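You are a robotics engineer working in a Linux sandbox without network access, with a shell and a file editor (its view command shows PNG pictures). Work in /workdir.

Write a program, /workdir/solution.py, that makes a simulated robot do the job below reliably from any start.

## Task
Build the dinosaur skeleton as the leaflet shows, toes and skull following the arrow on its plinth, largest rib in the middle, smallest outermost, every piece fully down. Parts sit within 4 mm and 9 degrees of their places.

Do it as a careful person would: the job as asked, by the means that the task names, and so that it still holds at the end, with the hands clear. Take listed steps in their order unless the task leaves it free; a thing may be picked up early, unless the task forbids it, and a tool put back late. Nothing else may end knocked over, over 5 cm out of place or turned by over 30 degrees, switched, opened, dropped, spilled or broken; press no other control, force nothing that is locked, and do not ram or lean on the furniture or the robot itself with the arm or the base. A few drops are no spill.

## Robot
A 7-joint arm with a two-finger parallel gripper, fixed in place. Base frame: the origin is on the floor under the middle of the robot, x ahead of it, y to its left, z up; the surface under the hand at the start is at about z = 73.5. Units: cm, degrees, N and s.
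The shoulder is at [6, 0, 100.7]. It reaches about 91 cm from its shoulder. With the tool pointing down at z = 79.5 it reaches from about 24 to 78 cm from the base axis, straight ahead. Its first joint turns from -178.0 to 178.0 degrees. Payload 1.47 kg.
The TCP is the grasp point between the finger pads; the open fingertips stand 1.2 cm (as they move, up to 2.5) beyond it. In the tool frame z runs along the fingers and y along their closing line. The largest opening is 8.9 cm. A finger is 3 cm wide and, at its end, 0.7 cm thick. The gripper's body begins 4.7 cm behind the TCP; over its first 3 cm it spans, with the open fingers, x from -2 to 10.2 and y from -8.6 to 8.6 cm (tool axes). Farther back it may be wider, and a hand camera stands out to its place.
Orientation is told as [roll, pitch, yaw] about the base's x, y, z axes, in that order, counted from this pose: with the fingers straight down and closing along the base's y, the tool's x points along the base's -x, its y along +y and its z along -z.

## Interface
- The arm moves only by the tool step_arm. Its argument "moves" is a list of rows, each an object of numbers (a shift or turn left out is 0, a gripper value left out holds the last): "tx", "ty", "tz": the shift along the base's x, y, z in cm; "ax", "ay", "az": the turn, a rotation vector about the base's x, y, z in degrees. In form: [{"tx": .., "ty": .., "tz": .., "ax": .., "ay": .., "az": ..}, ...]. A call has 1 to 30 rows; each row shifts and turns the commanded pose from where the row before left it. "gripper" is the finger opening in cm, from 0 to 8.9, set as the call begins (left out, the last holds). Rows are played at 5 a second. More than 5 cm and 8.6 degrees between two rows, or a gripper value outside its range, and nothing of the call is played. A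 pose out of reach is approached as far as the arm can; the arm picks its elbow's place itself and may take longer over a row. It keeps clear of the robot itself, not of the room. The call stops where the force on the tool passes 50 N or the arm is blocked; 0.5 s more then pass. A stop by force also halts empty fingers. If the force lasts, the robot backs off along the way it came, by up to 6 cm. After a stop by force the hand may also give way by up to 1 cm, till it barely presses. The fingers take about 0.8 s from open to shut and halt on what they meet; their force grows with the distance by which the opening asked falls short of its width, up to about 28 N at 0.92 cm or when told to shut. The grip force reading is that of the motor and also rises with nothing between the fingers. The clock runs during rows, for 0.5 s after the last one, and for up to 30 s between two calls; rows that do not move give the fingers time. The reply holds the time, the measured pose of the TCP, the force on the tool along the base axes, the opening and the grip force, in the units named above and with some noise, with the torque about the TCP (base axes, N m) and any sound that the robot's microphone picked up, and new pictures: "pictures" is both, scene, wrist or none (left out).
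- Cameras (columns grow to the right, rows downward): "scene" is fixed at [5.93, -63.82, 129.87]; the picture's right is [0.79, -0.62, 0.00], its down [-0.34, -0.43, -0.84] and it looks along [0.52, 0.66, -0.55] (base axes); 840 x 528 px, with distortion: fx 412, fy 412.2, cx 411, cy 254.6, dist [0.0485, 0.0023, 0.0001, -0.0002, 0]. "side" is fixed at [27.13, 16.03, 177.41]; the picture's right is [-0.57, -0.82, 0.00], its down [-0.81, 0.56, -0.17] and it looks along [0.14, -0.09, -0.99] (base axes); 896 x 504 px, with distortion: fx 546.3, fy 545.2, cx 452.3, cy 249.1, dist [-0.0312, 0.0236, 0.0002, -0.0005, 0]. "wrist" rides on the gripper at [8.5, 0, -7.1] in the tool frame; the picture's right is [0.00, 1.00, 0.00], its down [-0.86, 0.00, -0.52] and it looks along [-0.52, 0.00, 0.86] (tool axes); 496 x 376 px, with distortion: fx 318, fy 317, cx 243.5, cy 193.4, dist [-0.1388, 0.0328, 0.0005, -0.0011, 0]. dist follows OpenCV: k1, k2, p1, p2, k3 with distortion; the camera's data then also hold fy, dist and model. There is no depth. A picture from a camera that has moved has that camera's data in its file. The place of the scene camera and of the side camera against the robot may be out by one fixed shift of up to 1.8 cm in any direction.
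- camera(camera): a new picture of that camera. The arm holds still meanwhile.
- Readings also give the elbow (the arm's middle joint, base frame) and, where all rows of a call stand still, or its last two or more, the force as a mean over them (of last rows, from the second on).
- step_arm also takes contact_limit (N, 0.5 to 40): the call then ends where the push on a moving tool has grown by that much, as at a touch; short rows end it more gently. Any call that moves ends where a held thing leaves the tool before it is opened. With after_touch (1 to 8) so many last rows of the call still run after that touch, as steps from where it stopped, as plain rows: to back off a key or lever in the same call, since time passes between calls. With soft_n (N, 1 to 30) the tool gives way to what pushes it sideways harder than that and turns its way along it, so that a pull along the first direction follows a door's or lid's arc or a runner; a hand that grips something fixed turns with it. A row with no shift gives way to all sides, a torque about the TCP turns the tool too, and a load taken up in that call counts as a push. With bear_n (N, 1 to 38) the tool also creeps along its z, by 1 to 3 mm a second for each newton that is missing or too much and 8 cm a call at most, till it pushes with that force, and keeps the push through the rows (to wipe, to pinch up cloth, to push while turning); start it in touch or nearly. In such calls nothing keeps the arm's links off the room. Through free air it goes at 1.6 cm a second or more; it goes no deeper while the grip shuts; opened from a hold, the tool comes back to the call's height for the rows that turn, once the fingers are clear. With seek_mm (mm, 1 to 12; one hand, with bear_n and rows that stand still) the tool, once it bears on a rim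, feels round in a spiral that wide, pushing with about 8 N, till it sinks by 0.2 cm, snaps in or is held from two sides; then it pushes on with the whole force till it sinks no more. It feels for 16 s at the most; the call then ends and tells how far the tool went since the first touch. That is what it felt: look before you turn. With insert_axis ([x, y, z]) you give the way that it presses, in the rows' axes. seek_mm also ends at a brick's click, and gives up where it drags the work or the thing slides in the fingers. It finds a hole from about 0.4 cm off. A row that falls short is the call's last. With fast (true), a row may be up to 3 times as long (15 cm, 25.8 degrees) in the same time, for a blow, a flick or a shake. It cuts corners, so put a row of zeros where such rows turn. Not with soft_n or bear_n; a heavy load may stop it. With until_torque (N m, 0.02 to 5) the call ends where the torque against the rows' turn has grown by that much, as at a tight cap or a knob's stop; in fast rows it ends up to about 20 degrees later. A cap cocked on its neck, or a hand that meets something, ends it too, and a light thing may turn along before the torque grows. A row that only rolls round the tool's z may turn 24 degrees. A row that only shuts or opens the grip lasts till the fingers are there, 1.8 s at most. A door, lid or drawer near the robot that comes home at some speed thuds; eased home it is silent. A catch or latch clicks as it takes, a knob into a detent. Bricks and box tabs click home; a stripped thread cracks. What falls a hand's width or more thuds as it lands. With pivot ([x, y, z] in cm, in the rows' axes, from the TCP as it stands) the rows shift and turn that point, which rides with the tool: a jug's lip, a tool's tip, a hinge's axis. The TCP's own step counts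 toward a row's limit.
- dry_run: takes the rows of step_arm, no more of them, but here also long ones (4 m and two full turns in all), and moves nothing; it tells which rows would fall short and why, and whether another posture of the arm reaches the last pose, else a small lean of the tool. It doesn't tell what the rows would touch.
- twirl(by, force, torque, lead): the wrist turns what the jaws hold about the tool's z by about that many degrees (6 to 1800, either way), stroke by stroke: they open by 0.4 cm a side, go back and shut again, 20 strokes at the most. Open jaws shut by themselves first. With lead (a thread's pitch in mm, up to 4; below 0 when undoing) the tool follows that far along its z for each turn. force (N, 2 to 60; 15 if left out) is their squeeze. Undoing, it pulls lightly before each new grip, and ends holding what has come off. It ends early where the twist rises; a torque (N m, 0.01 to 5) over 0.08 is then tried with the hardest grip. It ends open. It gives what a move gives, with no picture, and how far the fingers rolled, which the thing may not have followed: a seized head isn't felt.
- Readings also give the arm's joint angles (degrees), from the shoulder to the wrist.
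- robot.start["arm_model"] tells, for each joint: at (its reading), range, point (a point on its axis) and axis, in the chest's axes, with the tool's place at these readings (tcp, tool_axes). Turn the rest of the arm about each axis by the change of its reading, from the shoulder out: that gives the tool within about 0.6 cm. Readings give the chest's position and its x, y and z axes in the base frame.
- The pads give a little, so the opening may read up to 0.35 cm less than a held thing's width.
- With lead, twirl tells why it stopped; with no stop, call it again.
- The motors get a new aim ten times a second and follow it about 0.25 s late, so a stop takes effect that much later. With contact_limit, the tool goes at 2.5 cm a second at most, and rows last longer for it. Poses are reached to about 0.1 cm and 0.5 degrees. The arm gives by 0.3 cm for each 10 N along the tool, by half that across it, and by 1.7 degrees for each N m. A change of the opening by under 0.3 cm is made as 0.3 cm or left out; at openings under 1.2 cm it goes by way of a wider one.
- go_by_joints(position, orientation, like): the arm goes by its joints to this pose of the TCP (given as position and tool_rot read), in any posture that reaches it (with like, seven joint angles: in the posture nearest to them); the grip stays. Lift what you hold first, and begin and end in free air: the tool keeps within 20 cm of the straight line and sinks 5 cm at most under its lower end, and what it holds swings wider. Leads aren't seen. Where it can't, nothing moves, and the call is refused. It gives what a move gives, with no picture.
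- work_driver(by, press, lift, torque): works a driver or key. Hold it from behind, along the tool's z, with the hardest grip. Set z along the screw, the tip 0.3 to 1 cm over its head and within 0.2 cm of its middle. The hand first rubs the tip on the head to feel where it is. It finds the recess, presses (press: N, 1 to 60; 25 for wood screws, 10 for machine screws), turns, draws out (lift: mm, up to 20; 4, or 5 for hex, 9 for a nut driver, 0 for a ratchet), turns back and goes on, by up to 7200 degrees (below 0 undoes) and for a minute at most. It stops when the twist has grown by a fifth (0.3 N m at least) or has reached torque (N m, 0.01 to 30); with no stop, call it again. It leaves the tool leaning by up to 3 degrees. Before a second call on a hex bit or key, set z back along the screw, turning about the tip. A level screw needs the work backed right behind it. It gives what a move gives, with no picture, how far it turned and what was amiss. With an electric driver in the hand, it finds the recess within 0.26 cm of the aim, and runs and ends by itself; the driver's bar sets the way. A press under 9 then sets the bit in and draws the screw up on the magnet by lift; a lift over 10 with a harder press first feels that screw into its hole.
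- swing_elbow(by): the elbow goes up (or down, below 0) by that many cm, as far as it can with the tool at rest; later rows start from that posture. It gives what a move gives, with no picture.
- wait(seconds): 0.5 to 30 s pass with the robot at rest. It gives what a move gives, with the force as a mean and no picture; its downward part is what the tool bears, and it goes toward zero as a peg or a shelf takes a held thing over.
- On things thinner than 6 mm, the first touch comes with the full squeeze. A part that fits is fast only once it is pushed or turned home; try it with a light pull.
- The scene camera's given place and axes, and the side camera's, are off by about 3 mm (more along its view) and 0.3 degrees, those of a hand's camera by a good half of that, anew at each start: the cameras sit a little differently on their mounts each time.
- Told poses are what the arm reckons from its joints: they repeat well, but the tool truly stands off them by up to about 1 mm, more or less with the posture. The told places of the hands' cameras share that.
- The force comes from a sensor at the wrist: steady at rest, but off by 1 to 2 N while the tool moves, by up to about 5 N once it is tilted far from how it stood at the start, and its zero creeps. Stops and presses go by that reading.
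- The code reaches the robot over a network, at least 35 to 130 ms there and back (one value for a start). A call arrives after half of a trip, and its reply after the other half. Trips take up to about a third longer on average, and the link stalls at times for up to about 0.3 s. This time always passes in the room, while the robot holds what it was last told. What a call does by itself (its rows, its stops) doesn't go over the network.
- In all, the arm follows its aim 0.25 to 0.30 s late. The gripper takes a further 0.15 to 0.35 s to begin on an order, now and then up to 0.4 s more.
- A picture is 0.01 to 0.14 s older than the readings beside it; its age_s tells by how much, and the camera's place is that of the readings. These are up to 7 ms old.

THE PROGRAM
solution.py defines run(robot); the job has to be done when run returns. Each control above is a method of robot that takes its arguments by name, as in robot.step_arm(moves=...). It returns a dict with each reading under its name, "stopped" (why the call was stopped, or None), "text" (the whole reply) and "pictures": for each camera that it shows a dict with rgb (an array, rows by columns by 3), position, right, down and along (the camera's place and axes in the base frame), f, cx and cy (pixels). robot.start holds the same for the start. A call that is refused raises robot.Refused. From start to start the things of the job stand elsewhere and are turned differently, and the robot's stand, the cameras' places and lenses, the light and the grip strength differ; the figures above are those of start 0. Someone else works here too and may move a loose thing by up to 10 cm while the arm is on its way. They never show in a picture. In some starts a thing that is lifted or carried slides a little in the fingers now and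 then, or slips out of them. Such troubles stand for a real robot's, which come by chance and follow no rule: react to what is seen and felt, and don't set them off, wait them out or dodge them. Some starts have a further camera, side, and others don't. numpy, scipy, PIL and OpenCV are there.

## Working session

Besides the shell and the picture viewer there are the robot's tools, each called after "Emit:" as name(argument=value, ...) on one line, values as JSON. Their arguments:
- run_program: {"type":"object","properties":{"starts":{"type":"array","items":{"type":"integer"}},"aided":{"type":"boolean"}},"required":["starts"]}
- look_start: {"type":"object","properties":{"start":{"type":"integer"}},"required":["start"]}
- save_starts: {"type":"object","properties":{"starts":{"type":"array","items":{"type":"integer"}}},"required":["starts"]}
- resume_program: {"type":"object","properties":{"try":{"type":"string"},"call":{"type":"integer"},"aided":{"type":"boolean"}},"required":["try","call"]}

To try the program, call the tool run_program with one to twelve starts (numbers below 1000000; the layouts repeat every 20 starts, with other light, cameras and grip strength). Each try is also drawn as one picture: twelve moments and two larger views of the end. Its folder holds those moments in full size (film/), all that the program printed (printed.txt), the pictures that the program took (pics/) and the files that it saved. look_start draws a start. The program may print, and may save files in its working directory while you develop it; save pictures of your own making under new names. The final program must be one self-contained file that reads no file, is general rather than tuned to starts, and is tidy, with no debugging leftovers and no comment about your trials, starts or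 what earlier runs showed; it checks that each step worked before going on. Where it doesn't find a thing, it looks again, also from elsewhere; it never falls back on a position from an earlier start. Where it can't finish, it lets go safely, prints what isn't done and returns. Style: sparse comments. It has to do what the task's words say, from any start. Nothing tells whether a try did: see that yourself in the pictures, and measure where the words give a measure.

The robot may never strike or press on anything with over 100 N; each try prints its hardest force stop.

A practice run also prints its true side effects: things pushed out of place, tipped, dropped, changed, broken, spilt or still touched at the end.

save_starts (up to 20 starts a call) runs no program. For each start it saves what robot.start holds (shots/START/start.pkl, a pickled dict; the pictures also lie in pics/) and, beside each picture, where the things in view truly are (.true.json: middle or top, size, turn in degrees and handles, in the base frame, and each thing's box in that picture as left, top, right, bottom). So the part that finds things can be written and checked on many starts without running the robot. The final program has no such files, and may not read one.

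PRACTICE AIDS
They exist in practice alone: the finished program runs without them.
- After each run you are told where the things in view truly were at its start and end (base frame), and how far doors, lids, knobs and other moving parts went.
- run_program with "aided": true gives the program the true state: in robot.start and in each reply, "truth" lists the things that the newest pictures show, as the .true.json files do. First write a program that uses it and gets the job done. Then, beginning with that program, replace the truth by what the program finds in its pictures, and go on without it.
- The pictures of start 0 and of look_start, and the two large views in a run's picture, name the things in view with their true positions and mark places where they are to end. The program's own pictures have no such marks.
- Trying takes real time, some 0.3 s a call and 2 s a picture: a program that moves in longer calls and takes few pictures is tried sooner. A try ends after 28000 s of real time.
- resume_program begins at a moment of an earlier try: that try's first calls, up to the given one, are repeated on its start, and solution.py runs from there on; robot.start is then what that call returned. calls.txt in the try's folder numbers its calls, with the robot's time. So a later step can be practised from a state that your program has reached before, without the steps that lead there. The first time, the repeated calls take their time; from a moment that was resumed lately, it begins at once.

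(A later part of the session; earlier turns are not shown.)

View /workdir/pics/a.png

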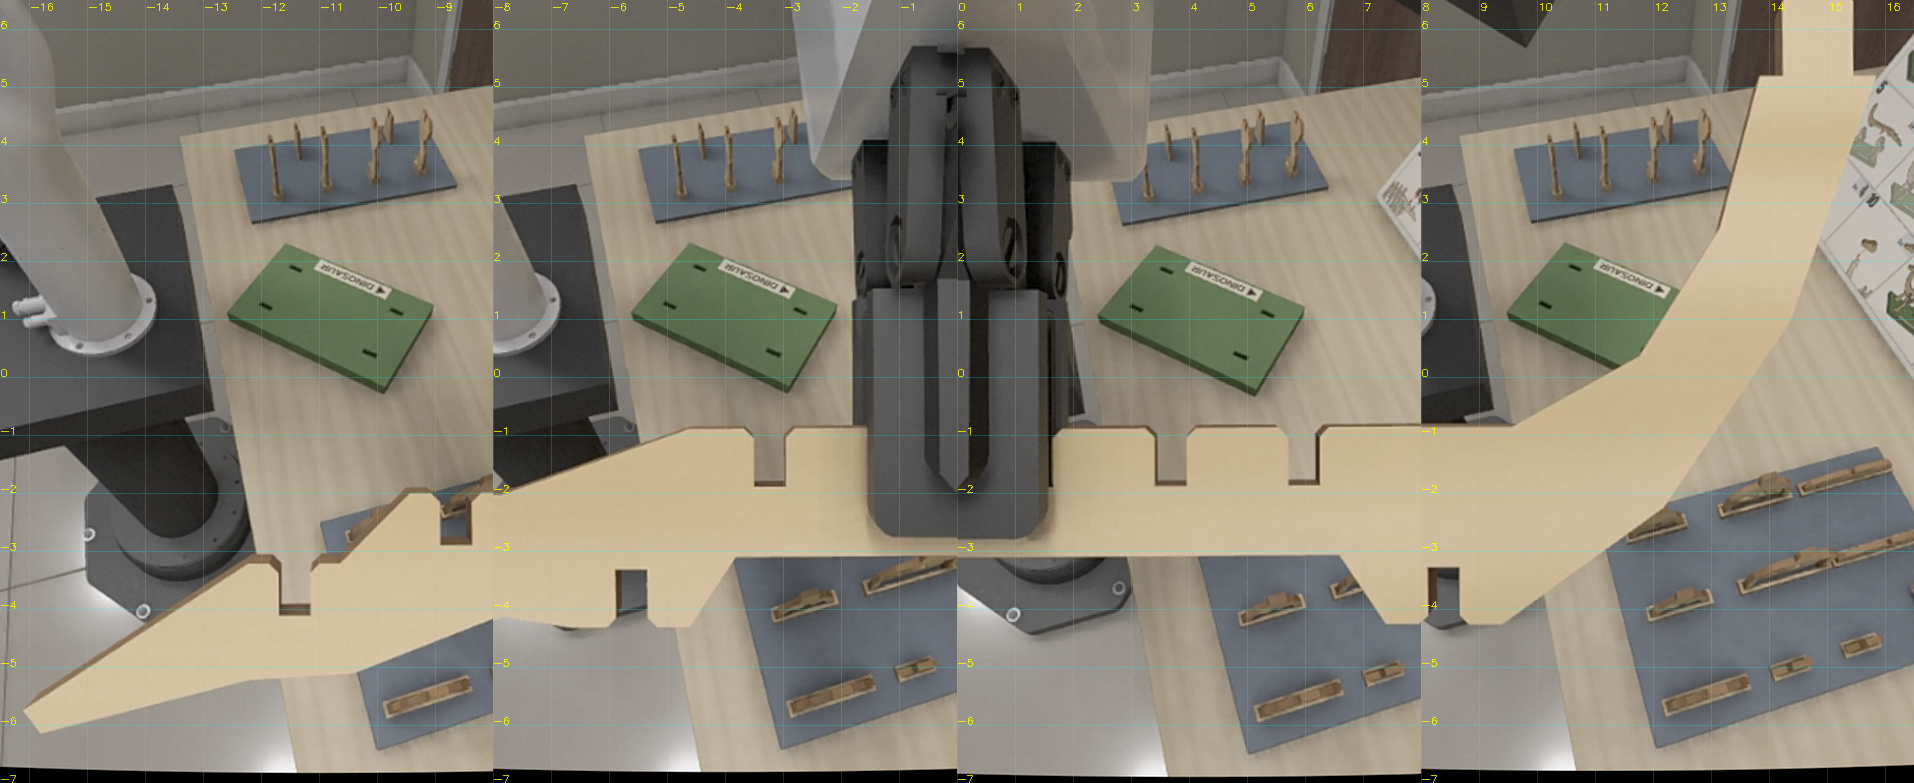

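View /workdir/pics/b.png

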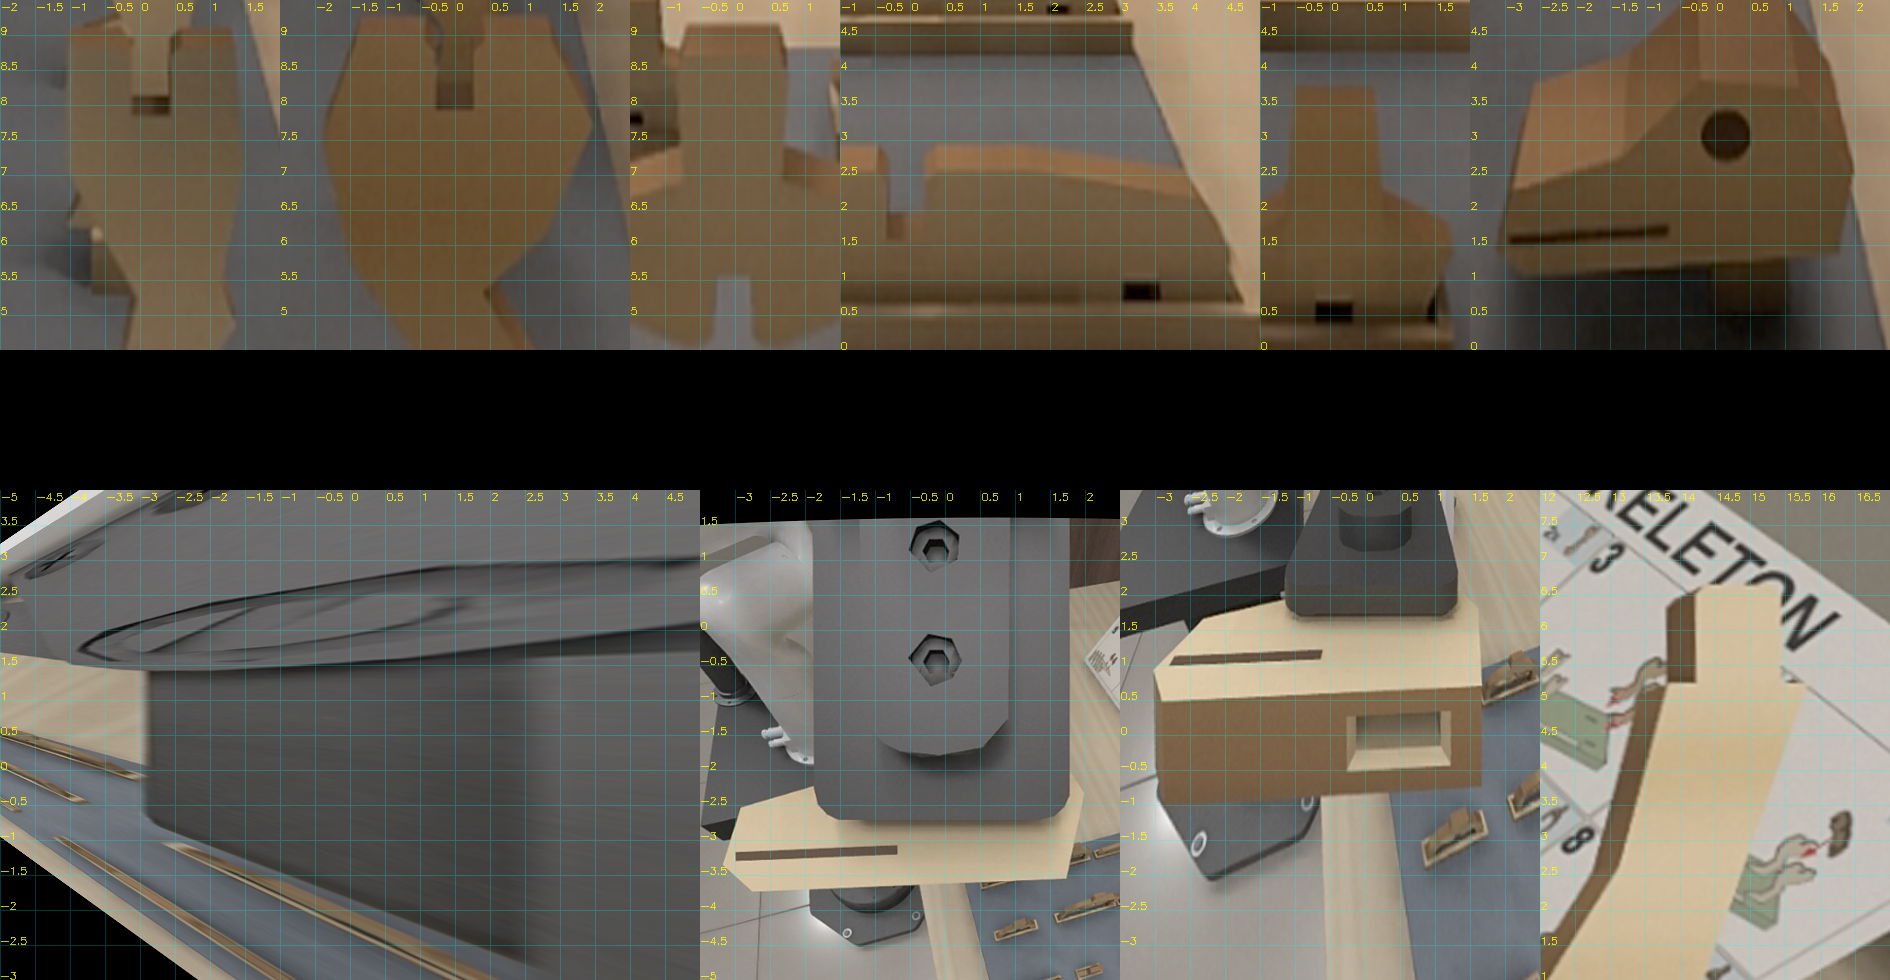

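```bash
cd /workdir
cat > dev/aid1.py <<'E'
import numpy as np, pickle
from scipy.spatial.transform import Rotation as Rot
LA=np.array([[-10.5,.2],[-3.5,.2],[3.5,.05],[10.5,.05],[-.2,8.5]])
LB=np.array([[9.8,7],[9.8,0],[-10,7],[-10,-7],[0,0],[0,7],[-10,0],[-2.5,-7],[4,-7],[11,-6.355]])
def fit2(L,P):
    a=L-L.mean(0);b=P-P.mean(0);th=np.arctan2((a[:,0]*b[:,1]-a[:,1]*b[:,0]).sum(),(a*b).sum())
    R=np.array([[np.cos(th),-np.sin(th)],[np.sin(th),np.cos(th)]]);o=P.mean(0)-R@L.mean(0)
    return np.array([o[0],o[1],np.degrees(th)])
def at(F,x,y,z):
    c,s=np.cos(np.radians(F[2])),np.sin(np.radians(F[2]));return np.array([F[0]+c*x-s*y,F[1]+s*x+c*y,z])
def racks(T):
    a=[t for t in T if 'leg' in t['name'] or t['name']=='backbone']
    b=[t for t in T if t not in a and 'plinth' not in t['name']]
    return fit2(LA,np.array([t['centre'][:2] for t in a])),fit2(LB,np.array([t['centre'][:2] for t in b]))
def ori(yaw,pitch=0): return Rot.from_euler('xyz',[0,pitch,yaw],degrees=True)
def nat(p,yaw):
    j1=np.degrees(np.arctan2(p[1],p[0]-6)); return [j1,10,0,100,0,70,(360+j1-yaw)%360-180]
class Arm:
    def __init__(s,robot): s.r=robot; s.last=robot.start; s.log=[]
    p=property(lambda s:np.array(s.last['position'],float))
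    R=property(lambda s:Rot.from_euler('xyz',s.last['tool_rot'],degrees=True))
    def go(s,p=None,R=None,step=4.5,ang=8,hold=0,tag='',**k):
        p=s.p if p is None else np.array(p,float); R=s.R if R is None else R
        d=p-s.p; w=(R*s.R.inv()).as_rotvec(degrees=True)
        n=max(1,int(np.ceil(max(np.linalg.norm(d)/step,np.linalg.norm(w)/ang))))
        rows=[dict(zip(('tx','ty','tz','ax','ay','az'),map(float,np.r_[d,w]/n)))]*n+[{'tx':0.}]*hold
        while rows:
            s.last=s.r.step_arm(moves=rows[:30],**k); rows=rows[30:]
            if s.last['stopped']: break
        s.show(tag,p,R)
    def show(s,tag,p,R):
        L=s.last
        ex=[l for l in L['text'].split('\n') if l.split(':')[0] not in('time_s','position','tool_rot','ft_force','torque','grip_width','grasp_force','joint angles','elbow','chest position','chest axes',"joints allow a turn about the tool's z of")]
        print(L['time_s'],tag,'err',(s.p-p).round(2),(s.R*R.inv()).as_rotvec(degrees=True).round(1),'F',L['ft_force'],L['torque'],'g',L['grip_width'],L['grasp_force'],[e[:150] for e in ex])
    def jgo(s,p,yaw):
        s.last=s.r.go_by_joints(position=list(map(float,p)),orientation=[0.,0.,float((yaw+180)%360-180)],like=list(map(float,nat(p,yaw))))
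        s.show('jgo %s'%s.last['joint angles'],p,ori(yaw))
    def pic(s,tag):
        r=s.r.camera(camera='wrist'); s.log.append(dict(tag=tag,pic=r['pictures']['wrist'],p=s.p,rot=s.last['tool_rot'],g=s.last['grip_width'],truth=r['truth'])); return r['truth']
def run(robot):
    a=Arm(robot)
    try: job(a,robot)
    finally: pickle.dump(a.log,open('log.pkl','wb'))
def job(a,robot):
    T=robot.start['truth']; A,B=racks(T); P=np.r_[T[0]['centre'][:2],T[0]['yaw']+180]
    items=[('thin leg',A,(-10.5,0,90),83.6,(7,3.4,0),83.6,1.2),('thin leg',A,(-3.5,0,90),83.6,(7,-3.4,0),83.6,1.2),
     ('thick leg',A,(3.5,0,90),83.6,(-7,3.4,0),83.6,1.2),('thick leg',A,(10.5,0,90),83.6,(-7,-3.4,0),83.6,1.2),
     ('cross bar',B,(9.8,7,0),77.9,(7,0,90),84.9,2),('cross bar',B,(9.8,0,0),77.9,(-7,0,90),84.9,2),
     ('backbone',A,(1.3,8.5,0),80.6,(0,0,0),85.8,2),
     ('large rib',B,(0,0,0),83.9,(0,0,90),88.3,2),('medium rib',B,(0,7,0),82.8,(2.3,0,90),88.3,2),('medium rib',B,(-10,-7,0),82.8,(-2.3,0,90),88.3,2),
     ('small rib',B,(-10,7,0),81.7,(4.6,0,90),88.3,2),('small rib',B,(-10,0,0),81.7,(-4.6,0,90),88.3,2),
     ('tail bone',B,(-2.5,-7,0),78.7,(-12.8,0,90),85.6,1.8),('tail bone',B,(4,-7,0),78.7,(-10,0,90),86.8,1.8),
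     ('skull',B,(11,-7,90),79.0,(14,0,0),94.6,1.4)]
    for name,F,src,zs,dst,zd,depth in items:
        print('=====',name)
        def look(tag):
            nonlocal P
            T=a.pic((name,tag))
            for t in T:
                if 'plinth' in t['name']:
                    Q=np.r_[t['centre'][:2],t['yaw']+180]
                    if abs(Q-P).max()>0: print('PLINTH MOVED',P,Q)
                    P=Q
            c=[t for t in T if t['name']==name]
            if c:
                t=min(c,key=lambda t:np.linalg.norm(t['centre']-a.p)); print('  TRUE',tag,a.R.inv().apply(t['centre']-a.p).round(2),t['centre'],t['yaw'],t['tilt'],t['foot_top_z'])
        p=at(F,src[0],src[1],zs); q=at(P,dst[0],dst[1],zd)
        opts=[(0,0),(180,180)]+([(0,180),(180,0)] if dst[2]==90 else [])
        f,g=min(opts,key=lambda o:abs(nat(p,F[2]+src[2]+o[0])[6])**4+abs(nat(q,P[2]+dst[2]+o[1])[6])**4)
        y0=F[2]+src[2]+f
        a.jgo([p[0],p[1],100],y0)
        R=ori(y0)
        a.go(p+[0,0,3],R,gripper=3 if name=='skull' else 2,tag='pre'); look('pre')
        a.go(p+[0,0,.3],R,step=1,tag='down'); a.go(p,R,tag='down'); a.go(p,R,tag='down'); a.go(gripper=0,hold=4,tag='shut'); off=a.p-p
        a.go(p+[0,0,2.5],step=.6,tag='lift'); look('lifted'); a.go([p[0],p[1],102],tag='up')
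        a.jgo([q[0],q[1],102],P[2]+dst[2]+g)
        look('over')
        if a.last['grip_width']<.2:
            print('LOST'); a.go(gripper=8.9,hold=4)
            for c in('scene','side'): print(robot.camera(camera=c)['truth'])
            continue
        q=at(P,dst[0],dst[1],zd); R=ori(P[2]+dst[2]+g)
        a.go(q+[0,0,depth+2],R,step=3,tag='hover'); a.go(q+[0,0,depth+.7],R,tag='hover'); look('hover')
        q=at(P,dst[0],dst[1],zd); R=ori(P[2]+dst[2]+g)
        a.go(q+[0,0,depth+.3],R,tag='hover')
        a.go(q-[0,0,.3],R,step=.15,contact_limit=5,tag='insert')
        print('  seat',(a.p-q).round(2),off.round(2))
        a.go(a.p-[0,0,.3],step=.1,hold=2,tag='push')
        print('  seat',(a.p-q).round(2))
        a.go(a.p+[0,0,.3],hold=1,tag='ease')
        a.go(gripper=2.6 if name=='skull' else 1.3,hold=4,tag='open')
        a.go(a.p+[0,0,3.5],step=1,tag='off'); look('done'); a.go([q[0],q[1],101],tag='up')
E
cp dev/aid1.py solution.py
```

```text
(no output)
```

Emit:
run_program(starts=[0,1,2], aided=true)

```text
start 0: the program ran to its end; ended at 420 s after 329 calls; force stops 0; side effects: none; picture: runs/008_start0/film.png
truly, at the start (base frame, cm): dinosaur plinth middle [39.3, 2.8, 74.5], turned 2.0 degrees; thin leg middle [33.6, 29.0, 78.8], turned -87.0 degrees; thin leg middle [40.6, 29.4, 78.8], turned -87.0 degrees; thick leg middle [47.6, 29.5, 78.8], turned -87.0 degrees; thick leg middle [54.6, 29.9, 78.8], turned -87.0 degrees; cross bar middle [55.3, -20.6, 75.6], turned -98.0 degrees; cross bar middle [54.3, -27.5, 75.6], turned -98.0 degrees; backbone middle [43.5, 37.8, 81.2], turned -177.0 degrees; small rib middle [35.6, -18.0, 77.6], turned -98.0 degrees; medium rib middle [33.8, -31.9, 78.1], turned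 -98.0 degrees; large rib middle [44.6, -26.2, 78.7], turned -98.0 degrees; medium rib middle [45.5, -19.3, 78.1], turned -98.0 degrees; small rib middle [34.7, -24.9, 77.6], turned -98.0 degrees; tail bone middle [41.2, -32.9, 76.1], turned -98.0 degrees; tail bone middle [47.7, -33.7, 76.1], turned -98.0 degrees; skull middle [54.7, -34.0, 77.0], turned -98.0 degrees
truly, at the end (base frame, cm): dinosaur plinth middle [39.3, 2.8, 74.5], turned 2.0 degrees; thin leg middle [32.2, -1.1, 78.8], turned 2.0 degrees; thin leg middle [35.9, 26.3, 74.5], turned -50.0 degrees; thick leg middle [45.0, -0.5, 79.3], turned 2.0 degrees; thick leg middle [44.8, 6.3, 79.3], turned 2.0 degrees; cross bar middle [54.7, -14.4, 73.7], turned 101.0 degrees; cross bar middle [43.6, 2.9, 82.9], turned 2.0 degrees; backbone middle [37.0, 2.7, 83.8], turned 1.0 degrees; small rib middle [28.9, 2.5, 78.7], turned -24.0 degrees; medium rib middle [38.9, 2.8, 81.7], turned 1.0 degrees; large rib middle [37.1, 2.7, 80.2], turned 1.0 degrees; medium rib middle [30.1, 2.5, 79.0], turned -24.0 degrees; small rib middle [42.4, 2.9, 84.9], turned 2.0 degrees; tail bone middle [53.3, 3.6, 73.7], turned -162.0 degrees; tail bone middle [48.9, 3.0, 86.4], turned 2.0 degrees; skull middle [26.1, 1.7, 81.1], turned -1.0 degrees
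 g 1.29 0.1 []
===== skull
391.6 jgo [-33.2, 24.4, -3.1, 79.3, 1.4, 76.2, 61.1] err [-0.06 -0.04  0.01] [-0.  -0.2 -0. ] F [0.3, 0.6, 0.2] [-0.1, 0.05, -0.03] g 1.29 0.1 []
393.2 pre err [ 0.03  0.01 -0.04] [ 0.1 -0.   0.1] F [0.1, 0.4, 0.6] [-0.06, 0.01, -0.03] g 2.99 0.2 []
  TRUE pre [ 0.6   0.02 -4.96] [54.7, -34.0, 77.0] -97.0 4 [75.5, 78.4]
395.3 down err [-0.02  0.02  0.  ] [ 0.1 -0.   0.1] F [0.3, 0.5, 0.2] [-0.08, 0.06, -0.03] g 2.99 0.1 []
396.1 down err [ 0.07 -0.06  0.11] [ 0.1 -0.   0.1] F [0.2, 0.3, 0.2] [-0.04, 0.04, -0.03] g 2.99 0.0 []
396.9 down err [ 0.01  0.09 -0.01] [-0.3  0.3 -0.4] F [0.2, 0.9, 0.2] [-0.13, 0.04, -0.01] g 2.99 0.0 []
399.1 shut err [0.01 0.02 0.  ] [0. 0. 0.] F [0.3, 0.8, 0.3] [-0.09, 0.05, -0.02] g 1.47 28.2 ['mean force: [0.26, 0.86, 0.23]']
400.8 lift err [-0.02  0.03 -0.03] [0. 0. 0.] F [0.3, 0.3, -0.1] [-0.04, 0.05, -0.03] g 1.47 27.9 []
  TRUE lifted [ 0.51 -0.05 -2.07] [54.7, -34.1, 79.4] -98.0 3 [78.0, 80.9]
403.2 up err [-0.02 -0.02 -0.05] [0. 0. 0.] F [0.2, 0.2, -0.2] [-0.03, 0.05, -0.03] g 1.47 27.4 []
406.5 jgo [6.4, -59.7, 0.2, 151.5, 0.2, 88.1, 4.5] err [ 0.   -0.03  0.01] [ 0.  -0.1  0. ] F [0.4, 0.4, 0.2] [-0.06, 0.08, -0.03] g 1.47 28.3 []
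  TRUE over [ 0.51 -0.04 -2.01] [24.8, 2.3, 100.0] 2.0 3 [98.5, 101.4]
407.6 hover err [ 0.04 -0.01  0.01] [ 0.  -0.1  0. ] F [0.2, 0.1, 0.1] [-0.02, 0.04, -0.02] g 1.47 27.6 []
408.4 hover err [-0.06  0.02 -0.02] [-0.   0.2  0. ] F [0.1, 0.6, 0.0] [-0.09, 0.02, -0.02] g 1.47 27.4 []
  TRUE hover [ 0.54  0.01 -1.98] [24.7, 2.3, 94.7] 2.0 3 [93.2, 96.1]
409.3 hover err [ 0.05  0.08 -0.02] [-0.   0.3  0. ] F [0.2, 0.5, 0.1] [-0.08, 0.03, -0.04] g 1.47 28.0 []
412.8 insert err [ 0.03 -0.1   0.04] [ 0.1 -0.4  0. ] F [0.0, 0.5, 0.3] [-0.09, 0.02, -0.03] g 1.47 28.4 []
  seat [ 0.03 -0.1  -0.26] [ 0.02  0.11 -0.01]
414.4 push err [ 0.    0.01 -0.03] [0. 0. 0.] F [0.0, 0.2, 0.0] [-0.04, 0.01, -0.02] g 1.47 28.3 ['mean force: [-0.02, 0.3, 0.07]']
  seat [ 0.03 -0.09 -0.59]
415.4 ease err [-0.01 -0.01  0.03] [ 0.  -0.1  0. ] F [0.1, 0.3, 0.2] [-0.05, 0.02, -0.03] g 1.47 27.4 []
417.4 open err [0. 0. 0.] [0. 0. 0.] F [0.1, 0.2, 0.3] [-0.03, 0.03, -0.03] g 2.55 0.0 ['mean force: [0.09, 0.29, 0.26]', 'heard: thud']
418.8 off err [0.04 0.02 0.08] [0. 0. 0.] F [0.4, 0.4, -0.1] [-0.07, 0.07, -0.03] g 2.55 0.0 []
  TRUE done [ -0.56   0.58 -16.82] [26.1, 1.7, 81.1] -1.0 12 [79.4, 82.9]
419.9 up err [-0.02 -0.04 -0.04] [0. 0. 0.] F [0.0, 0.2, 0.0] [-0.03, 0.02, -0.02] g 2.55 0.0 []

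start 1: the program ran to its end; ended at 455 s after 345 calls; force stops 0; side effects: none; picture: runs/008_start1/film.png
truly, at the start (base frame, cm): dinosaur plinth middle [28.5, 43.8, 74.5], turned 170.0 degrees; thin leg middle [7.4, 51.1, 78.8], turned -48.0 degrees; thin leg middle [12.6, 55.8, 78.8], turned -48.0 degrees; thick leg middle [17.9, 60.4, 78.8], turned -48.0 degrees; thick leg middle [23.0, 65.1, 78.8], turned -48.0 degrees; cross bar middle [58.0, 31.9, 75.6], turned -47.0 degrees; cross bar middle [62.8, 26.7, 75.6], turned -47.0 degrees; backbone middle [9.4, 64.1, 81.2], turned -138.0 degrees; small rib middle [43.5, 18.4, 77.6], turned -47.0 degrees; medium rib middle [53.0, 8.1, 78.1], turned -47.0 degrees; large rib middle [55.6, 20.1, 78.7], turned -47.0 degrees; medium rib middle [50.8, 25.2, 78.1], turned -47.0 degrees; small rib middle [48.3, 13.3, 77.6], turned -47.0 degrees; tail bone middle [58.5, 13.2, 76.1], turned -47.0 degrees; tail bone middle [63.3, 17.6, 76.1], turned -47.0 degrees; skull middle [68.0, 22.9, 77.0], turned -47.0 degrees
truly, at the end (base frame, cm): dinosaur plinth middle [28.5, 43.8, 74.5], turned 170.0 degrees; thin leg middle [35.9, 46.0, 78.8], turned 170.0 degrees; thin leg middle [34.8, 39.3, 78.8], turned 170.0 degrees; thick leg middle [22.3, 48.3, 78.8], turned 170.0 degrees; thick leg middle [21.1, 41.6, 78.8], turned 170.0 degrees; cross bar middle [34.9, 42.7, 82.6], turned -10.0 degrees; cross bar middle [21.7, 45.0, 82.6], turned -10.0 degrees; backbone middle [26.9, 44.1, 87.0], turned 170.0 degrees; small rib middle [32.7, 43.1, 84.4], turned -10.0 degrees; medium rib middle [25.9, 44.3, 84.3], turned -10.0 degrees; large rib middle [28.1, 43.9, 83.6], turned -10.0 degrees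; medium rib middle [30.4, 43.5, 84.0], turned -11.0 degrees; small rib middle [23.6, 44.7, 85.1], turned -10.0 degrees; tail bone middle [15.5, 46.1, 84.5], turned -10.0 degrees; tail bone middle [18.3, 45.6, 85.5], turned -10.0 degrees; skull middle [43.2, 41.3, 92.2], turned 170.0 degrees
ll
425.8 jgo [18.2, 44.3, 3.2, 47.5, -2.2, 88.2, -112.2] err [ 0.01 -0.05  0.04] [ 0.1 -0.1 -0.1] F [-0.3, -0.1, 0.3] [-0.02, 0.0, 0.01] g 1.28 0.1 []
428.3 pre err [-0.05  0.07  0.01] [-0.1  0.1 -0. ] F [-0.2, 0.1, -0.3] [-0.02, -0.03, 0.01] g 3.01 0.1 []
  TRUE pre [-0.57  0.03 -5.01] [68.0, 22.9, 77.0] -47.0 4 [75.5, 78.4]
429.6 down err [0.08 0.04 0.06] [-0.1  0.1 -0. ] F [-0.2, 0.0, -0.1] [0.0, -0.03, 0.01] g 3.01 0.0 []
430.4 down err [-0.   -0.08 -0.04] [ 0.3 -0.2 -0. ] F [-0.4, -0.3, -0.2] [0.03, -0.06, 0.01] g 3.01 0.1 []
431.4 down err [ 0.06  0.07 -0.03] [-0.1  0.1 -0. ] F [-0.2, 0.2, 0.1] [-0.03, -0.03, 0.01] g 3.01 0.1 []
434.4 shut err [0.   0.   0.01] [ 0.1 -0.1 -0. ] F [-0.2, 0.1, 0.1] [-0.02, -0.02, 0.01] g 1.47 27.4 ['mean force: [-0.21, 0.14, 0.1]']
436.0 lift err [-0.09 -0.01 -0.05] [0. 0. 0.] F [-0.4, 0.1, -0.3] [-0.02, -0.05, -0.01] g 1.47 27.4 []
  TRUE lifted [-0.67  0.03 -2.05] [67.9, 22.9, 79.4] -47.0 4 [78.0, 80.9]
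437.9 up err [0.01 0.01 0.14] [0. 0. 0.] F [0.2, -0.1, -0.1] [0.0, 0.02, -0.01] g 1.47 28.1 []
442.1 jgo [50.9, 14.2, -2.4, 90.4, 0.6, 75.4, 58.4] err [-0.03  0.    0.  ] [-0.  -0.1  0. ] F [-0.1, 0.1, -0.3] [-0.03, 0.0, 0.01] g 1.47 27.7 []
  TRUE over [-0.75  0.04 -2.  ] [43.0, 41.2, 100.0] 170.0 4 [98.5, 101.4]
443.2 hover err [-0.04  0.01  0.03] [-0.  -0.1  0.1] F [-0.2, 0.1, 0.0] [-0.02, -0.03, 0.0] g 1.47 27.5 []
444.1 hover err [ 0.06 -0.06 -0.08] [-0.1  0.   0. ] F [-0.3, 0.2, -0.3] [-0.04, -0.03, 0.0] g 1.47 27.8 []
  TRUE hover [-0.66 -0.01 -2.02] [43.0, 41.2, 94.6] 170.0 4 [93.1, 96.1]
445.0 hover err [-0.03  0.01  0.01] [-0.  -0.1  0.1] F [-0.2, 0.3, -0.1] [-0.05, -0.02, 0.01] g 1.47 27.7 []
448.4 insert err [0.02 0.08 0.16] [ 0.2  0.4 -0. ] F [0.1, 0.0, 0.9] [-0.01, -0.03, 0.0] g 1.47 27.9 []
  seat [ 0.02  0.08 -0.14] [ 0.06  0.07 -0.02]
450.0 push err [-0.03 -0.1  -0.04] [0.  0.  0.1] F [0.3, 0.1, 1.4] [-0.04, -0.04, 0.01] g 1.47 27.6 ['mean force: [0.38, 0.08, 1.6]']
  seat [-0.01 -0.02 -0.48]
451.1 ease err [ 0.01  0.08 -0.01] [0. 0. 0.] F [-0.3, 0.0, -0.1] [-0.01, -0.05, 0.0] g 1.47 28.3 []
453.1 open err [ 0.01  0.   -0.01] [-0.  -0.  -0.5] F [-0.3, 0.1, 0.0] [-0.03, -0.04, 0.0] g 2.56 0.1 ['mean force: [-0.26, 0.1, -0.11]']
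454.5 off err [-0.02 -0.05  0.05] [ 0.1 -0.  -0. ] F [-0.2, 0.2, -0.1] [-0.04, -0.03, 0.0] g 2.56 0.1 []
  TRUE done [-0.96 -0.07 -5.74] [43.2, 41.3, 92.2] 170.0 8 [90.5, 93.8]
455.4 up err [ 0.02  0.04 -0.09] [-0.1  0.  -0.1] F [-0.1, 0.0, -0.4] [0.0, -0.01, 0.01] g 2.56 0.2 []

start 2: the program ran to its end; ended at 445 s after 337 calls; force stops 0; side effects: none; picture: runs/008_start2/film.png
truly, at the start (base frame, cm): dinosaur plinth middle [42.7, -0.3, 74.5], turned 24.0 degrees; thin leg middle [27.6, 26.8, 78.8], turned -81.0 degrees; thin leg middle [34.5, 28.0, 78.8], turned -81.0 degrees; thick leg middle [41.4, 28.9, 78.8], turned -81.0 degrees; thick leg middle [48.3, 30.0, 78.8], turned -81.0 degrees; cross bar middle [48.8, -19.1, 75.6], turned -85.0 degrees; cross bar middle [49.3, -26.1, 75.6], turned -85.0 degrees; backbone middle [36.4, 36.7, 81.2], turned -171.0 degrees; small rib middle [29.0, -20.8, 77.6], turned -85.0 degrees; medium rib middle [30.2, -34.7, 78.1], turned -85.0 degrees; large rib middle [39.6, -26.9, 78.7], turned -85.0 degrees; medium rib middle [39.0, -19.9, 78.1], turned -85.0 degrees; small rib middle [29.6, -27.7, 77.6], turned -85.0 degrees; tail bone middle [37.7, -34.1, 76.1], turned -85.0 degrees; tail bone middle [44.1, -33.6, 76.1], turned -85.0 degrees; skull middle [51.1, -32.3, 77.0], turned -85.0 degrees
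truly, at the end (base frame, cm): dinosaur plinth middle [42.7, -0.3, 74.5], turned 24.0 degrees; thin leg middle [37.5, -6.3, 78.8], turned 24.0 degrees; thin leg middle [34.8, -0.1, 78.8], turned 24.0 degrees; thick leg middle [50.5, -0.6, 78.8], turned 24.0 degrees; thick leg middle [47.7, 5.6, 78.8], turned 24.0 degrees; cross bar middle [36.4, -3.1, 82.6], turned -156.0 degrees; cross bar middle [49.2, 2.6, 82.6], turned -156.0 degrees; backbone middle [44.1, 0.3, 86.4], turned 24.0 degrees; small rib middle [38.6, -2.2, 84.2], turned -156.0 degrees; medium rib middle [44.9, 0.6, 83.6], turned -156.0 degrees; large rib middle [42.8, -0.3, 83.1], turned -156.0 degrees; medium rib middle [40.7, -1.2, 83.6], turned -156.0 degrees; small rib middle [47.0, 1.6, 84.2], turned -156.0 degrees; tail bone middle [79.5, -30.2, 75.2], turned -113.0 degrees; tail bone middle [51.9, 3.8, 84.2], turned -157.0 degrees; skull middle [29.4, -6.2, 92.7], turned 24.0 degrees
 -2.2, 90.5, 0.7, 73.1, 48.2] err [-0.07 -0.17 -0.04] [0.1 0.1 0.3] F [-0.9, 0.1, -0.7] [-0.02, -0.11, -0.01] g 1.27 0.2 []
420.4 pre err [ 0.07  0.19 -0.05] [-0.2  0.1 -0.5] F [-1.1, -0.2, -0.9] [0.04, -0.16, 0.0] g 3.01 0.0 []
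  TRUE pre [ 0.39  0.05 -4.95] [51.1, -32.4, 77.0] -85.0 4 [75.5, 78.4]
421.7 down err [ 0.05 -0.04  0.11] [ 0.2 -0.2  0.1] F [-0.4, -0.1, 0.3] [0.0, -0.06, -0.01] g 3.01 0.0 []
422.5 down err [-0.06 -0.03 -0.03] [ 0.1 -0.2  0. ] F [-0.4, -0.5, -0.4] [0.08, -0.05, -0.01] g 3.01 0.0 []
423.4 down err [ 0.04  0.06 -0.01] [-0.3 -0.   0. ] F [-0.3, -0.5, -0.1] [0.07, -0.04, -0.01] g 3.01 0.0 []
425.6 shut err [-0.01  0.01  0.01] [0. 0. 0.] F [-0.9, -0.5, 0.0] [0.1, -0.04, -0.01] g 1.49 25.9 ['mean force: [-0.72, -0.44, 0.06]']
427.2 lift err [0.03 0.01 0.02] [ 0.1  0.4 -0. ] F [-1.0, -0.6, -0.6] [0.09, -0.15, -0.01] g 1.49 26.0 []
  TRUE lifted [ 0.56 -0.01 -2.02] [51.1, -32.4, 79.5] -85.0 4 [78.0, 81.0]
429.0 up err [-0.06  0.03  0.03] [0. 0. 0.] F [-0.4, 0.0, -0.1] [0.0, -0.07, -0.02] g 1.49 26.0 []
431.5 jgo [-13.1, -47.6, -0.6, 146.6, -0.5, 80.8, -37.5] err [-0.03  0.04 -0.08] [-0.1 -0.2  0.1] F [-0.7, -0.2, -0.6] [0.03, -0.1, -0.01] g 1.49 25.9 []
  TRUE over [ 0.54  0.03 -2.02] [29.4, -6.2, 99.9] 24.0 3 [98.4, 101.3]
432.6 hover err [0.05 0.   0.06] [ 0.   0.2 -0. ] F [-1.0, -0.1, -0.6] [0.02, -0.15, -0.01] g 1.49 25.4 []
433.4 hover err [-0.02 -0.06 -0.03] [ 0. -0.  0.] F [-1.0, -0.2, -0.2] [0.02, -0.16, 0.0] g 1.49 25.9 []
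  TRUE hover [ 0.55  0.03 -1.97] [29.4, -6.3, 94.7] 24.0 3 [93.2, 96.1]
434.4 hover err [0.02 0.05 0.08] [-0.1 -0.   0. ] F [-0.7, -0.3, -0.2] [0.04, -0.11, -0.01] g 1.49 25.7 []
437.8 insert err [-0.02  0.06  0.04] [-0.1 -0.1 -0. ] F [-1.2, -0.1, 1.5] [-0.03, -0.09, -0.01] g 1.49 26.2 []
  seat [-0.02  0.06 -0.26] [0.03 0.07 0.  ]
439.4 push err [ 0.01 -0.06 -0.05] [-0.   0.1  0. ] F [-1.8, -0.4, 1.4] [0.01, -0.14, -0.01] g 1.49 25.7 ['mean force: [-1.85, -0.49, 2.0]']
  seat [-0.01  0.   -0.61]
440.5 ease err [ 0.04  0.02 -0.01] [ 0.  -0.1 -0. ] F [-1.3, -0.5, 0.7] [0.06, -0.17, -0.01] g 1.49 26.1 []
442.5 open err [-0.01 -0.01  0.  ] [ 0.5 -0.1  0. ] F [-1.1, -0.2, -0.4] [0.02, -0.17, -0.01] g 2.57 0.1 ['mean force: [-0.9, -0.36, -0.27]']
443.9 off err [ 0.   -0.01  0.02] [0. 0. 0.] F [-0.9, -0.2, -0.2] [0.03, -0.13, -0.01] g 2.57 0.0 []
  TRUE done [ 0.61  0.   -5.1 ] [29.4, -6.2, 92.7] 24.0 4 [91.3, 94.2]
444.9 up err [ 0.02  0.   -0.01] [0. 0. 0.] F [-0.8, -0.2, -0.1] [0.04, -0.12, -0.01] g 2.57 0.1 []
```

```bash
cd /workdir; ls runs
```

```text
002_start1
003_start0
004_start0
005_start0
006_start11
007_start11
008_start0
008_start1
008_start2
```

```bash
cd /workdir; cat > dev/sum1.py <<'E'
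import sys,re
for f in sys.argv[1:]:
    print('#####',f)
    for blk in open(f+'/printed.txt').read().split('=====')[1:]:
        L=blk.split('\n'); o=L[0][:8]
        for l in L:
            m=re.match(r'  TRUE (lifted|over|hover) (\[.*?\]) \[.*?\] (\S+) (\d+)',l)
            if m: o+=' %s%s t%s'%(m[1][0],re.sub(r'\s+',' ',m[2]),m[4])
            if 'seat' in l and l.count('[')==2: o+=' seat'+l.split(']')[0].split()[-1]
            m=re.match(r'  TRUE done \[.*?\] \[.*?\] \S+ (\d+) (\[.*\])',l)
            if m: o+=' done t'+m[1]+m[2]
            if 'LOST' in l or 'MOVED' in l: o+=' '+l[:12]
            if 'heard' in l or 'left the' in l or 'leaves' in l: o+=' <%s %s>'%(' '.join(l.split()[:2]),l[l.rindex(' g '):][:110])
        print(o)
E
python3 dev/sum1.py runs/008_start0 runs/008_start1 runs/008_start2 | cut -c1-330
```

```text
##### runs/008_start0
 thin le l[ 0.15 -0.03 -6.41] t0 o[ 0.14 0.02 -6.38] t0 h[ 0.12 0.01 -6.41] t1 seat1.6 done t0[74.3, 83.3]
 thin le l[ 0.21 0.05 -4.84] t1 <42.1 up  g 0.0 23.0 ['stopped in row 4: the held thing left the tool; the commanded pose is now the measured one']> o[ 0.22 6.66 -23.17] t0 LOST
 thick l l[ 0.01 -0.01 -4.83] t0 o[-0.06 0.03 -4.82] t0 h[-0.08 -0.03 -4.8 ] t0 seat1.2 done t0[74.3, 83.3]
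 thick l l[ 0.05 -0.04 -4.81] t0 o[ 0.01 0. -4.76] t0 h[ 0.01 -0.04 -4.79] t0 seat1.21 done t0[74.3, 83.3]
 cross b l[ 0. 0.02 -2.28] t0 <120.3 jgo  g 0.0 22.6 ['heard: thud', 'stopped: the held thing left the tool; the commanded pose is now the measured one> o[ -2.28 7.45 -32.05] t90 LOST
 cross b l[-0.03 -0.02 -2.34] t0 o[-0.08 0.01 -2.33] t0 h[-0.13 0.02 -2.73] t0 seat0.45 done t0[81.3, 83.9]
 backbon l[-1.61 0.01 0.62] t0 o[-1.53 0.01 0.64] t0 h[-1.55 0.03 0.6 ] t0 seat-0.05 done t24[71.9, 96.3]
 large r l[-0.06 -0.04 -5.19] t0 o[-0.03 0.03 -5.21] t0 h[-0.06 0.02 -5.2 ] t0 seat-0.29 done t23[76.0, 84.4]
 medium  l[ 0.01 -0.02 -4.73] t0 o[ 0.02 0.01 -4.72] t1 h[ 0.03 -0.06 -4.75] t0 seat0.75 done t14[80.7, 88.3]
 medium  l[-0.07 0.03 -4.66] t0 o[-0.04 0.02 -4.7 ] t0 h[ 0.01 0.03 -4.69] t0 seat-0.25 done t18[80.7, 88.2]
 small r l[ 0.08 -0.03 -4. ] t0 o[ 0.05 0.02 -4.57] t0 h[-0.03 -0.04 -4.6 ] t0 seat1.68 done t30[75.5, 81.5]
 small r l[ 0.05 0.04 -3.96] t0 o[ 0.06 0. -3.98] t0 h[ 0.06 -0.06 -3.98] t0 seat0.44 done t8[81.5, 88.1]
 tail bo l[ 0.06 -0.04 -2.48] t0 o[ 0.1 0. -2.54] t1 h[ 0.14 -0.02 -2.52] t1 seat-0.32 done t6[85.1, 88.8]
 tail bo l[-0.04 0.05 -2.58] t0 o[-0.01 -0.01 -2.56] t0 h[-0.06 -0.06 -2.67] t0 seat-0.29 done t25[84.6, 88.1]
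 skull l[ 0.51 -0.05 -2.07] t3 o[ 0.51 -0.04 -2.01] t3 h[ 0.54 0.01 -1.98] t3 seat-0.26 <417.4 open  g 2.55 0.0 ['mean force: [0.09, 0.29, 0.26]', 'heard: thud']> done t12[79.4, 82.9]
##### runs/008_start1
 thin le l[-0.23 0. -4.82] t0 o[-0.25 -0.05 -4.79] t0 h[-0.2 -0.02 -4.83] t0 seat-0.02 done t0[74.3, 83.3]
 thin le l[-0.13 0.02 -4.85] t0 o[-0.14 -0. -4.88] t0 h[-0.2 -0.02 -4.82] t1 seat0.07 done t0[74.3, 83.3]
 thick l l[ 0.08 0.01 -4.84] t0 o[ 0.08 -0.02 -4.87] t1 h[ 0.05 0.02 -4.82] t0 seat1.1 done t0[74.3, 83.3]
 thick l l[-0. -0.05 -4.77] t0 o[-0.02 0.03 -4.78] t0 h[ 0.02 0.03 -4.78] t0 seat1.06 done t0[74.3, 83.3]
 cross b l[-0.12 0.02 -2.22] t0 o[-0.02 -0.01 -2.21] t0 h[-0.07 -0.04 -2.24] t0 seat-0.05 done t0[81.3, 83.9]
 cross b l[ 0.02 0. -2.24] t0 o[-0.07 -0.04 -2.27] t1 h[-0.06 -0.01 -2.21] t0 seat-0.01 done t0[81.3, 83.9]
 backbon l[1.54 0.01 0.58] t0 o[ 1.45 -0.06 0.57] t0 h[ 1.47 -0.01 0.52] t0 seat0.05 done t0[80.1, 92.7]
 large r l[-0.04 -0.01 -5.18] t0 o[-0.04 0. -5.15] t0 h[-0.04 -0.02 -5.12] t0 seat-0.09 done t0[78.7, 87.5]
 medium  l[-0.05 -0.02 -4.59] t0 o[-0.01 -0.03 -4.68] t0 h[-0.02 0.05 -4.67] t0 seat-0.05 done t0[79.8, 87.5]
 medium  l[ 0.01 0.07 -4.67] t0 o[ 0. 0.03 -4.65] t0 h[ 0.04 0.04 -4.58] t0 seat-0.03 done t0[79.8, 87.5]
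 small r l[-0.01 0.02 -3.94] t0 o[ 0.01 0.01 -3.91] t0 h[-0.04 0.02 -3.93] t0 seat-0.2 done t0[80.9, 87.5]
 small r l[ 0.05 0.01 -3.87] t0 o[ 0.03 -0.02 -3.9 ] t0 h[-0.05 0.01 -3.91] t0 seat-0.22 done t0[80.9, 87.5]
 tail bo l[-0.05 0.06 -2.56] t0 o[ 0.04 -0.02 -2.59] t0 h[ 0. -0. -2.61] t0 seat-0.26 done t4[80.7, 84.4]
 tail bo l[ 0.01 0.05 -2.54] t0 o[ 0.06 0.02 -2.59] t0 h[-0.01 -0.04 -2.65] t0 seat-0.27 done t4[82.1, 85.8]
 skull l[-0.67 0.03 -2.05] t4 o[-0.75 0.04 -2. ] t4 h[-0.66 -0.01 -2.02] t4 seat-0.14 done t8[90.5, 93.8]
##### runs/008_start2
 thin le l[ 0.15 -0. -4.85] t0 o[ 0.15 0.04 -4.88] t0 h[ 0.21 -0.03 -4.89] t0 seat1.06 done t0[74.3, 83.3]
 thin le l[ 0.18 0.03 -4.8 ] t0 o[ 0.16 -0.03 -4.76] t0 h[ 0.23 -0.02 -4.8 ] t0 seat-0.01 done t0[74.3, 83.3]
 thick l l[-0. 0.01 -4.85] t0 o[ 0.07 0.01 -4.78] t0 h[ 0.05 -0.04 -4.76] t1 seat0.92 done t0[74.3, 83.3]
 thick l l[-0.05 0.01 -4.81] t0 o[ 0.02 0. -4.78] t0 h[ 0.08 0. -4.84] t0 seat0. done t0[74.3, 83.3]
 cross b l[ 0.04 0.04 -2.21] t0 o[ 0.02 0.02 -2.18] t0 h[ 0.03 0.01 -2.23] t0 seat-0.12 done t0[81.3, 83.9]
 cross b l[ 0.09 0.06 -2.34] t0 o[ 0.05 -0.03 -2.59] t0 h[ 0.08 0.03 -2.56] t0 seat0.26 done t0[81.3, 83.9]
 backbon l[-1.54 0. 0.62] t0 o[-1.51 -0.02 0.63] t0 h[-1.55 0.05 0.65] t0 seat-0.08 done t0[80.1, 92.7]
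 large r l[-0.08 -0. -5.18] t0 o[-0.13 0.01 -5.12] t0 h[-0.08 0.01 -5.13] t0 seat-0.04 done t0[78.7, 87.5]
 medium  l[-0. -0. -4.62] t0 o[ 0.03 0.03 -4.6 ] t0 h[ 0.01 -0.02 -4.62] t1 seat-0.04 done t0[79.8, 87.5]
 medium  l[ 0.02 -0.05 -4.57] t0 o[-0.05 0.06 -4.93] t0 h[-0.01 0.02 -4.96] t1 seat0.28 done t0[79.8, 87.5]
 small r l[-0.05 0.01 -3.87] t0 o[-0.08 0.02 -3.95] t0 h[-0.11 0.04 -3.89] t0 seat-0.18 done t0[80.9, 87.5]
 small r l[ 0.03 -0. -3.95] t0 o[ 0.01 -0.01 -3.93] t0 h[ 0.05 -0. -4.03] t0 seat-0.16 done t0[80.9, 87.5]
 tail bo l[-0.01 0.04 -2.56] t0 <383.1 jgo  g 0.0 21.3 ['heard: thud', 'stopped: the held thing left the tool; the commanded pose is now the measured one> o[ -3.39 18.93 -25.95] t0 LOST
 tail bo l[ 0.04 -0.01 -2.52] t0 o[ 0.06 -0.03 -2.57] t0 h[ 0.03 -0.03 -2.53] t0 seat-0.18 done t0[82.4, 86.0]
 skull l[ 0.56 -0.01 -2.02] t4 o[ 0.54 0.03 -2.02] t3 h[ 0.55 0.03 -1.97] t3 seat-0.26 done t4[91.3, 94.2]
```

```bash
cd /workdir; python3 - <<'E'
s=open('dev/aid1.py').read()
s=s[:s.index('def job')]
s=s.replace("        print(L['time_s'],tag,","        print(file=LOG,*(L['time_s'],tag,").replace("[e[:150] for e in ex])","[e[:150] for e in ex]))")
s+='''
LOG=open('log.txt','w',buffering=1)
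def job(a,robot):
    T=robot.start['truth']; A,B=racks(T); P=np.r_[T[0]['centre'][:2],T[0]['yaw']+180]
    items=[('thin leg',A,(-10.5,0,90),81.3,(7,3.4,0),81.3,1.2),('thin leg',A,(-3.5,0,90),81.3,(7,-3.4,0),81.3,1.2),
     ('thick leg',A,(3.5,0,90),81.3,(-7,3.4,0),81.3,1.2),('thick leg',A,(10.5,0,90),81.3,(-7,-3.4,0),81.3,1.2),
     ('cross bar',B,(9.8,7,0),77.65,(7,0,90),84.65,1),('cross bar',B,(9.8,0,0),77.65,(-7,0,90),84.65,1),
     ('backbone',A,(1.3,8.5,0),78.6,(0,0,0),83.8,1),
     ('large rib',B,(0,0,0),81.3,(0,0,90),88.3,2),('medium rib',B,(0,7,0),80.2,(2.3,0,90),88.3,2),('medium rib',B,(-10,-7,0),80.2,(-2.3,0,90),88.3,2),
     ('small rib',B,(-10,7,0),79.1,(4.6,0,90),88.3,2),('small rib',B,(-10,0,0),79.1,(-4.6,0,90),88.3,2),
     ('tail bone',B,(-2.5,-7,0),77.6,(-12.8,0,90),85.6,1.8),('tail bone',B,(4,-7,0),77.6,(-10,0,90),86.8,1.8),
     ('skull',B,(11,-7,90),77.2,(14,0,0),94.6,1.4)]
    for k,(name,F,src,zs,dst,zd,depth) in enumerate(items):
        print('=====',name,file=LOG); out=[]
        def look(tag,pic=False):
            T=a.pic((name,tag)) if pic else a.last['truth']
            c=[t for t in T if t['name']==name]
            if c:
                t=min(c,key=lambda t:np.linalg.norm(t['centre']-a.p)); d=a.R.inv().apply(t['centre']-a.p).round(2); print('  TRUE',tag,d,t['centre'],t['yaw'],t['tilt'],t['foot_top_z'],file=LOG)
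                if pic: out.append('%.1f,%.1f t%d'%(d[0],d[2],t['tilt']))
        p=at(F,src[0],src[1],zs); q=at(P,dst[0],dst[1],zd)
        f=min((0,180),key=lambda o:abs(nat(p,F[2]+src[2]+o)[6])**4+abs(nat(q,P[2]+dst[2]+o)[6])**4)
        if name=='backbone': f=0
        y0=F[2]+src[2]+f
        a.jgo([p[0],p[1],96],y0); R=ori(y0)
        a.go(p+[0,0,6],R,gripper=3 if name=='skull' else 2,tag='pre')
        a.go(p,R,step=1,tag='down'); a.go(gripper=0,hold=2,tag='shut'); look('shut',True)
        a.go(p+[0,0,2.5],step=.6,tag='lift'); look('lifted'); a.go([p[0],p[1],97],step=2,tag='up'); look('up')
        R=ori(P[2]+dst[2]+f)
        a.jgo([q[0],q[1],97],P[2]+dst[2]+f); look('over')
        if k>6: q=at(P,0,0,zs+1.3)+at([0,0,P[2]],0,5 if k%2 else -5,0); R=a.R; q[2]=93
        a.go(q+[0,0,depth+3.5],R,step=2,tag='hover'); look('hover',True)
        print(name,out,'LOST' if a.last['grip_width']<.2 else '')
        if k<=6 and a.last['grip_width']>.2: a.go(q,R,step=.3,contact_limit=3,tag='insert')
        elif a.last['grip_width']>.2: a.jgo([p[0],p[1],97],y0); a.go(p+[0,0,5],ori(y0)); a.go(p,ori(y0),step=.4,contact_limit=3)
        a.go(gripper=2.6 if name=='skull' else 1.3,hold=2,tag='open'); a.go([a.p[0],a.p[1],97],tag='up')
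'''
open('solution.py','w').write(s)
E
```

```text
(no output)
```

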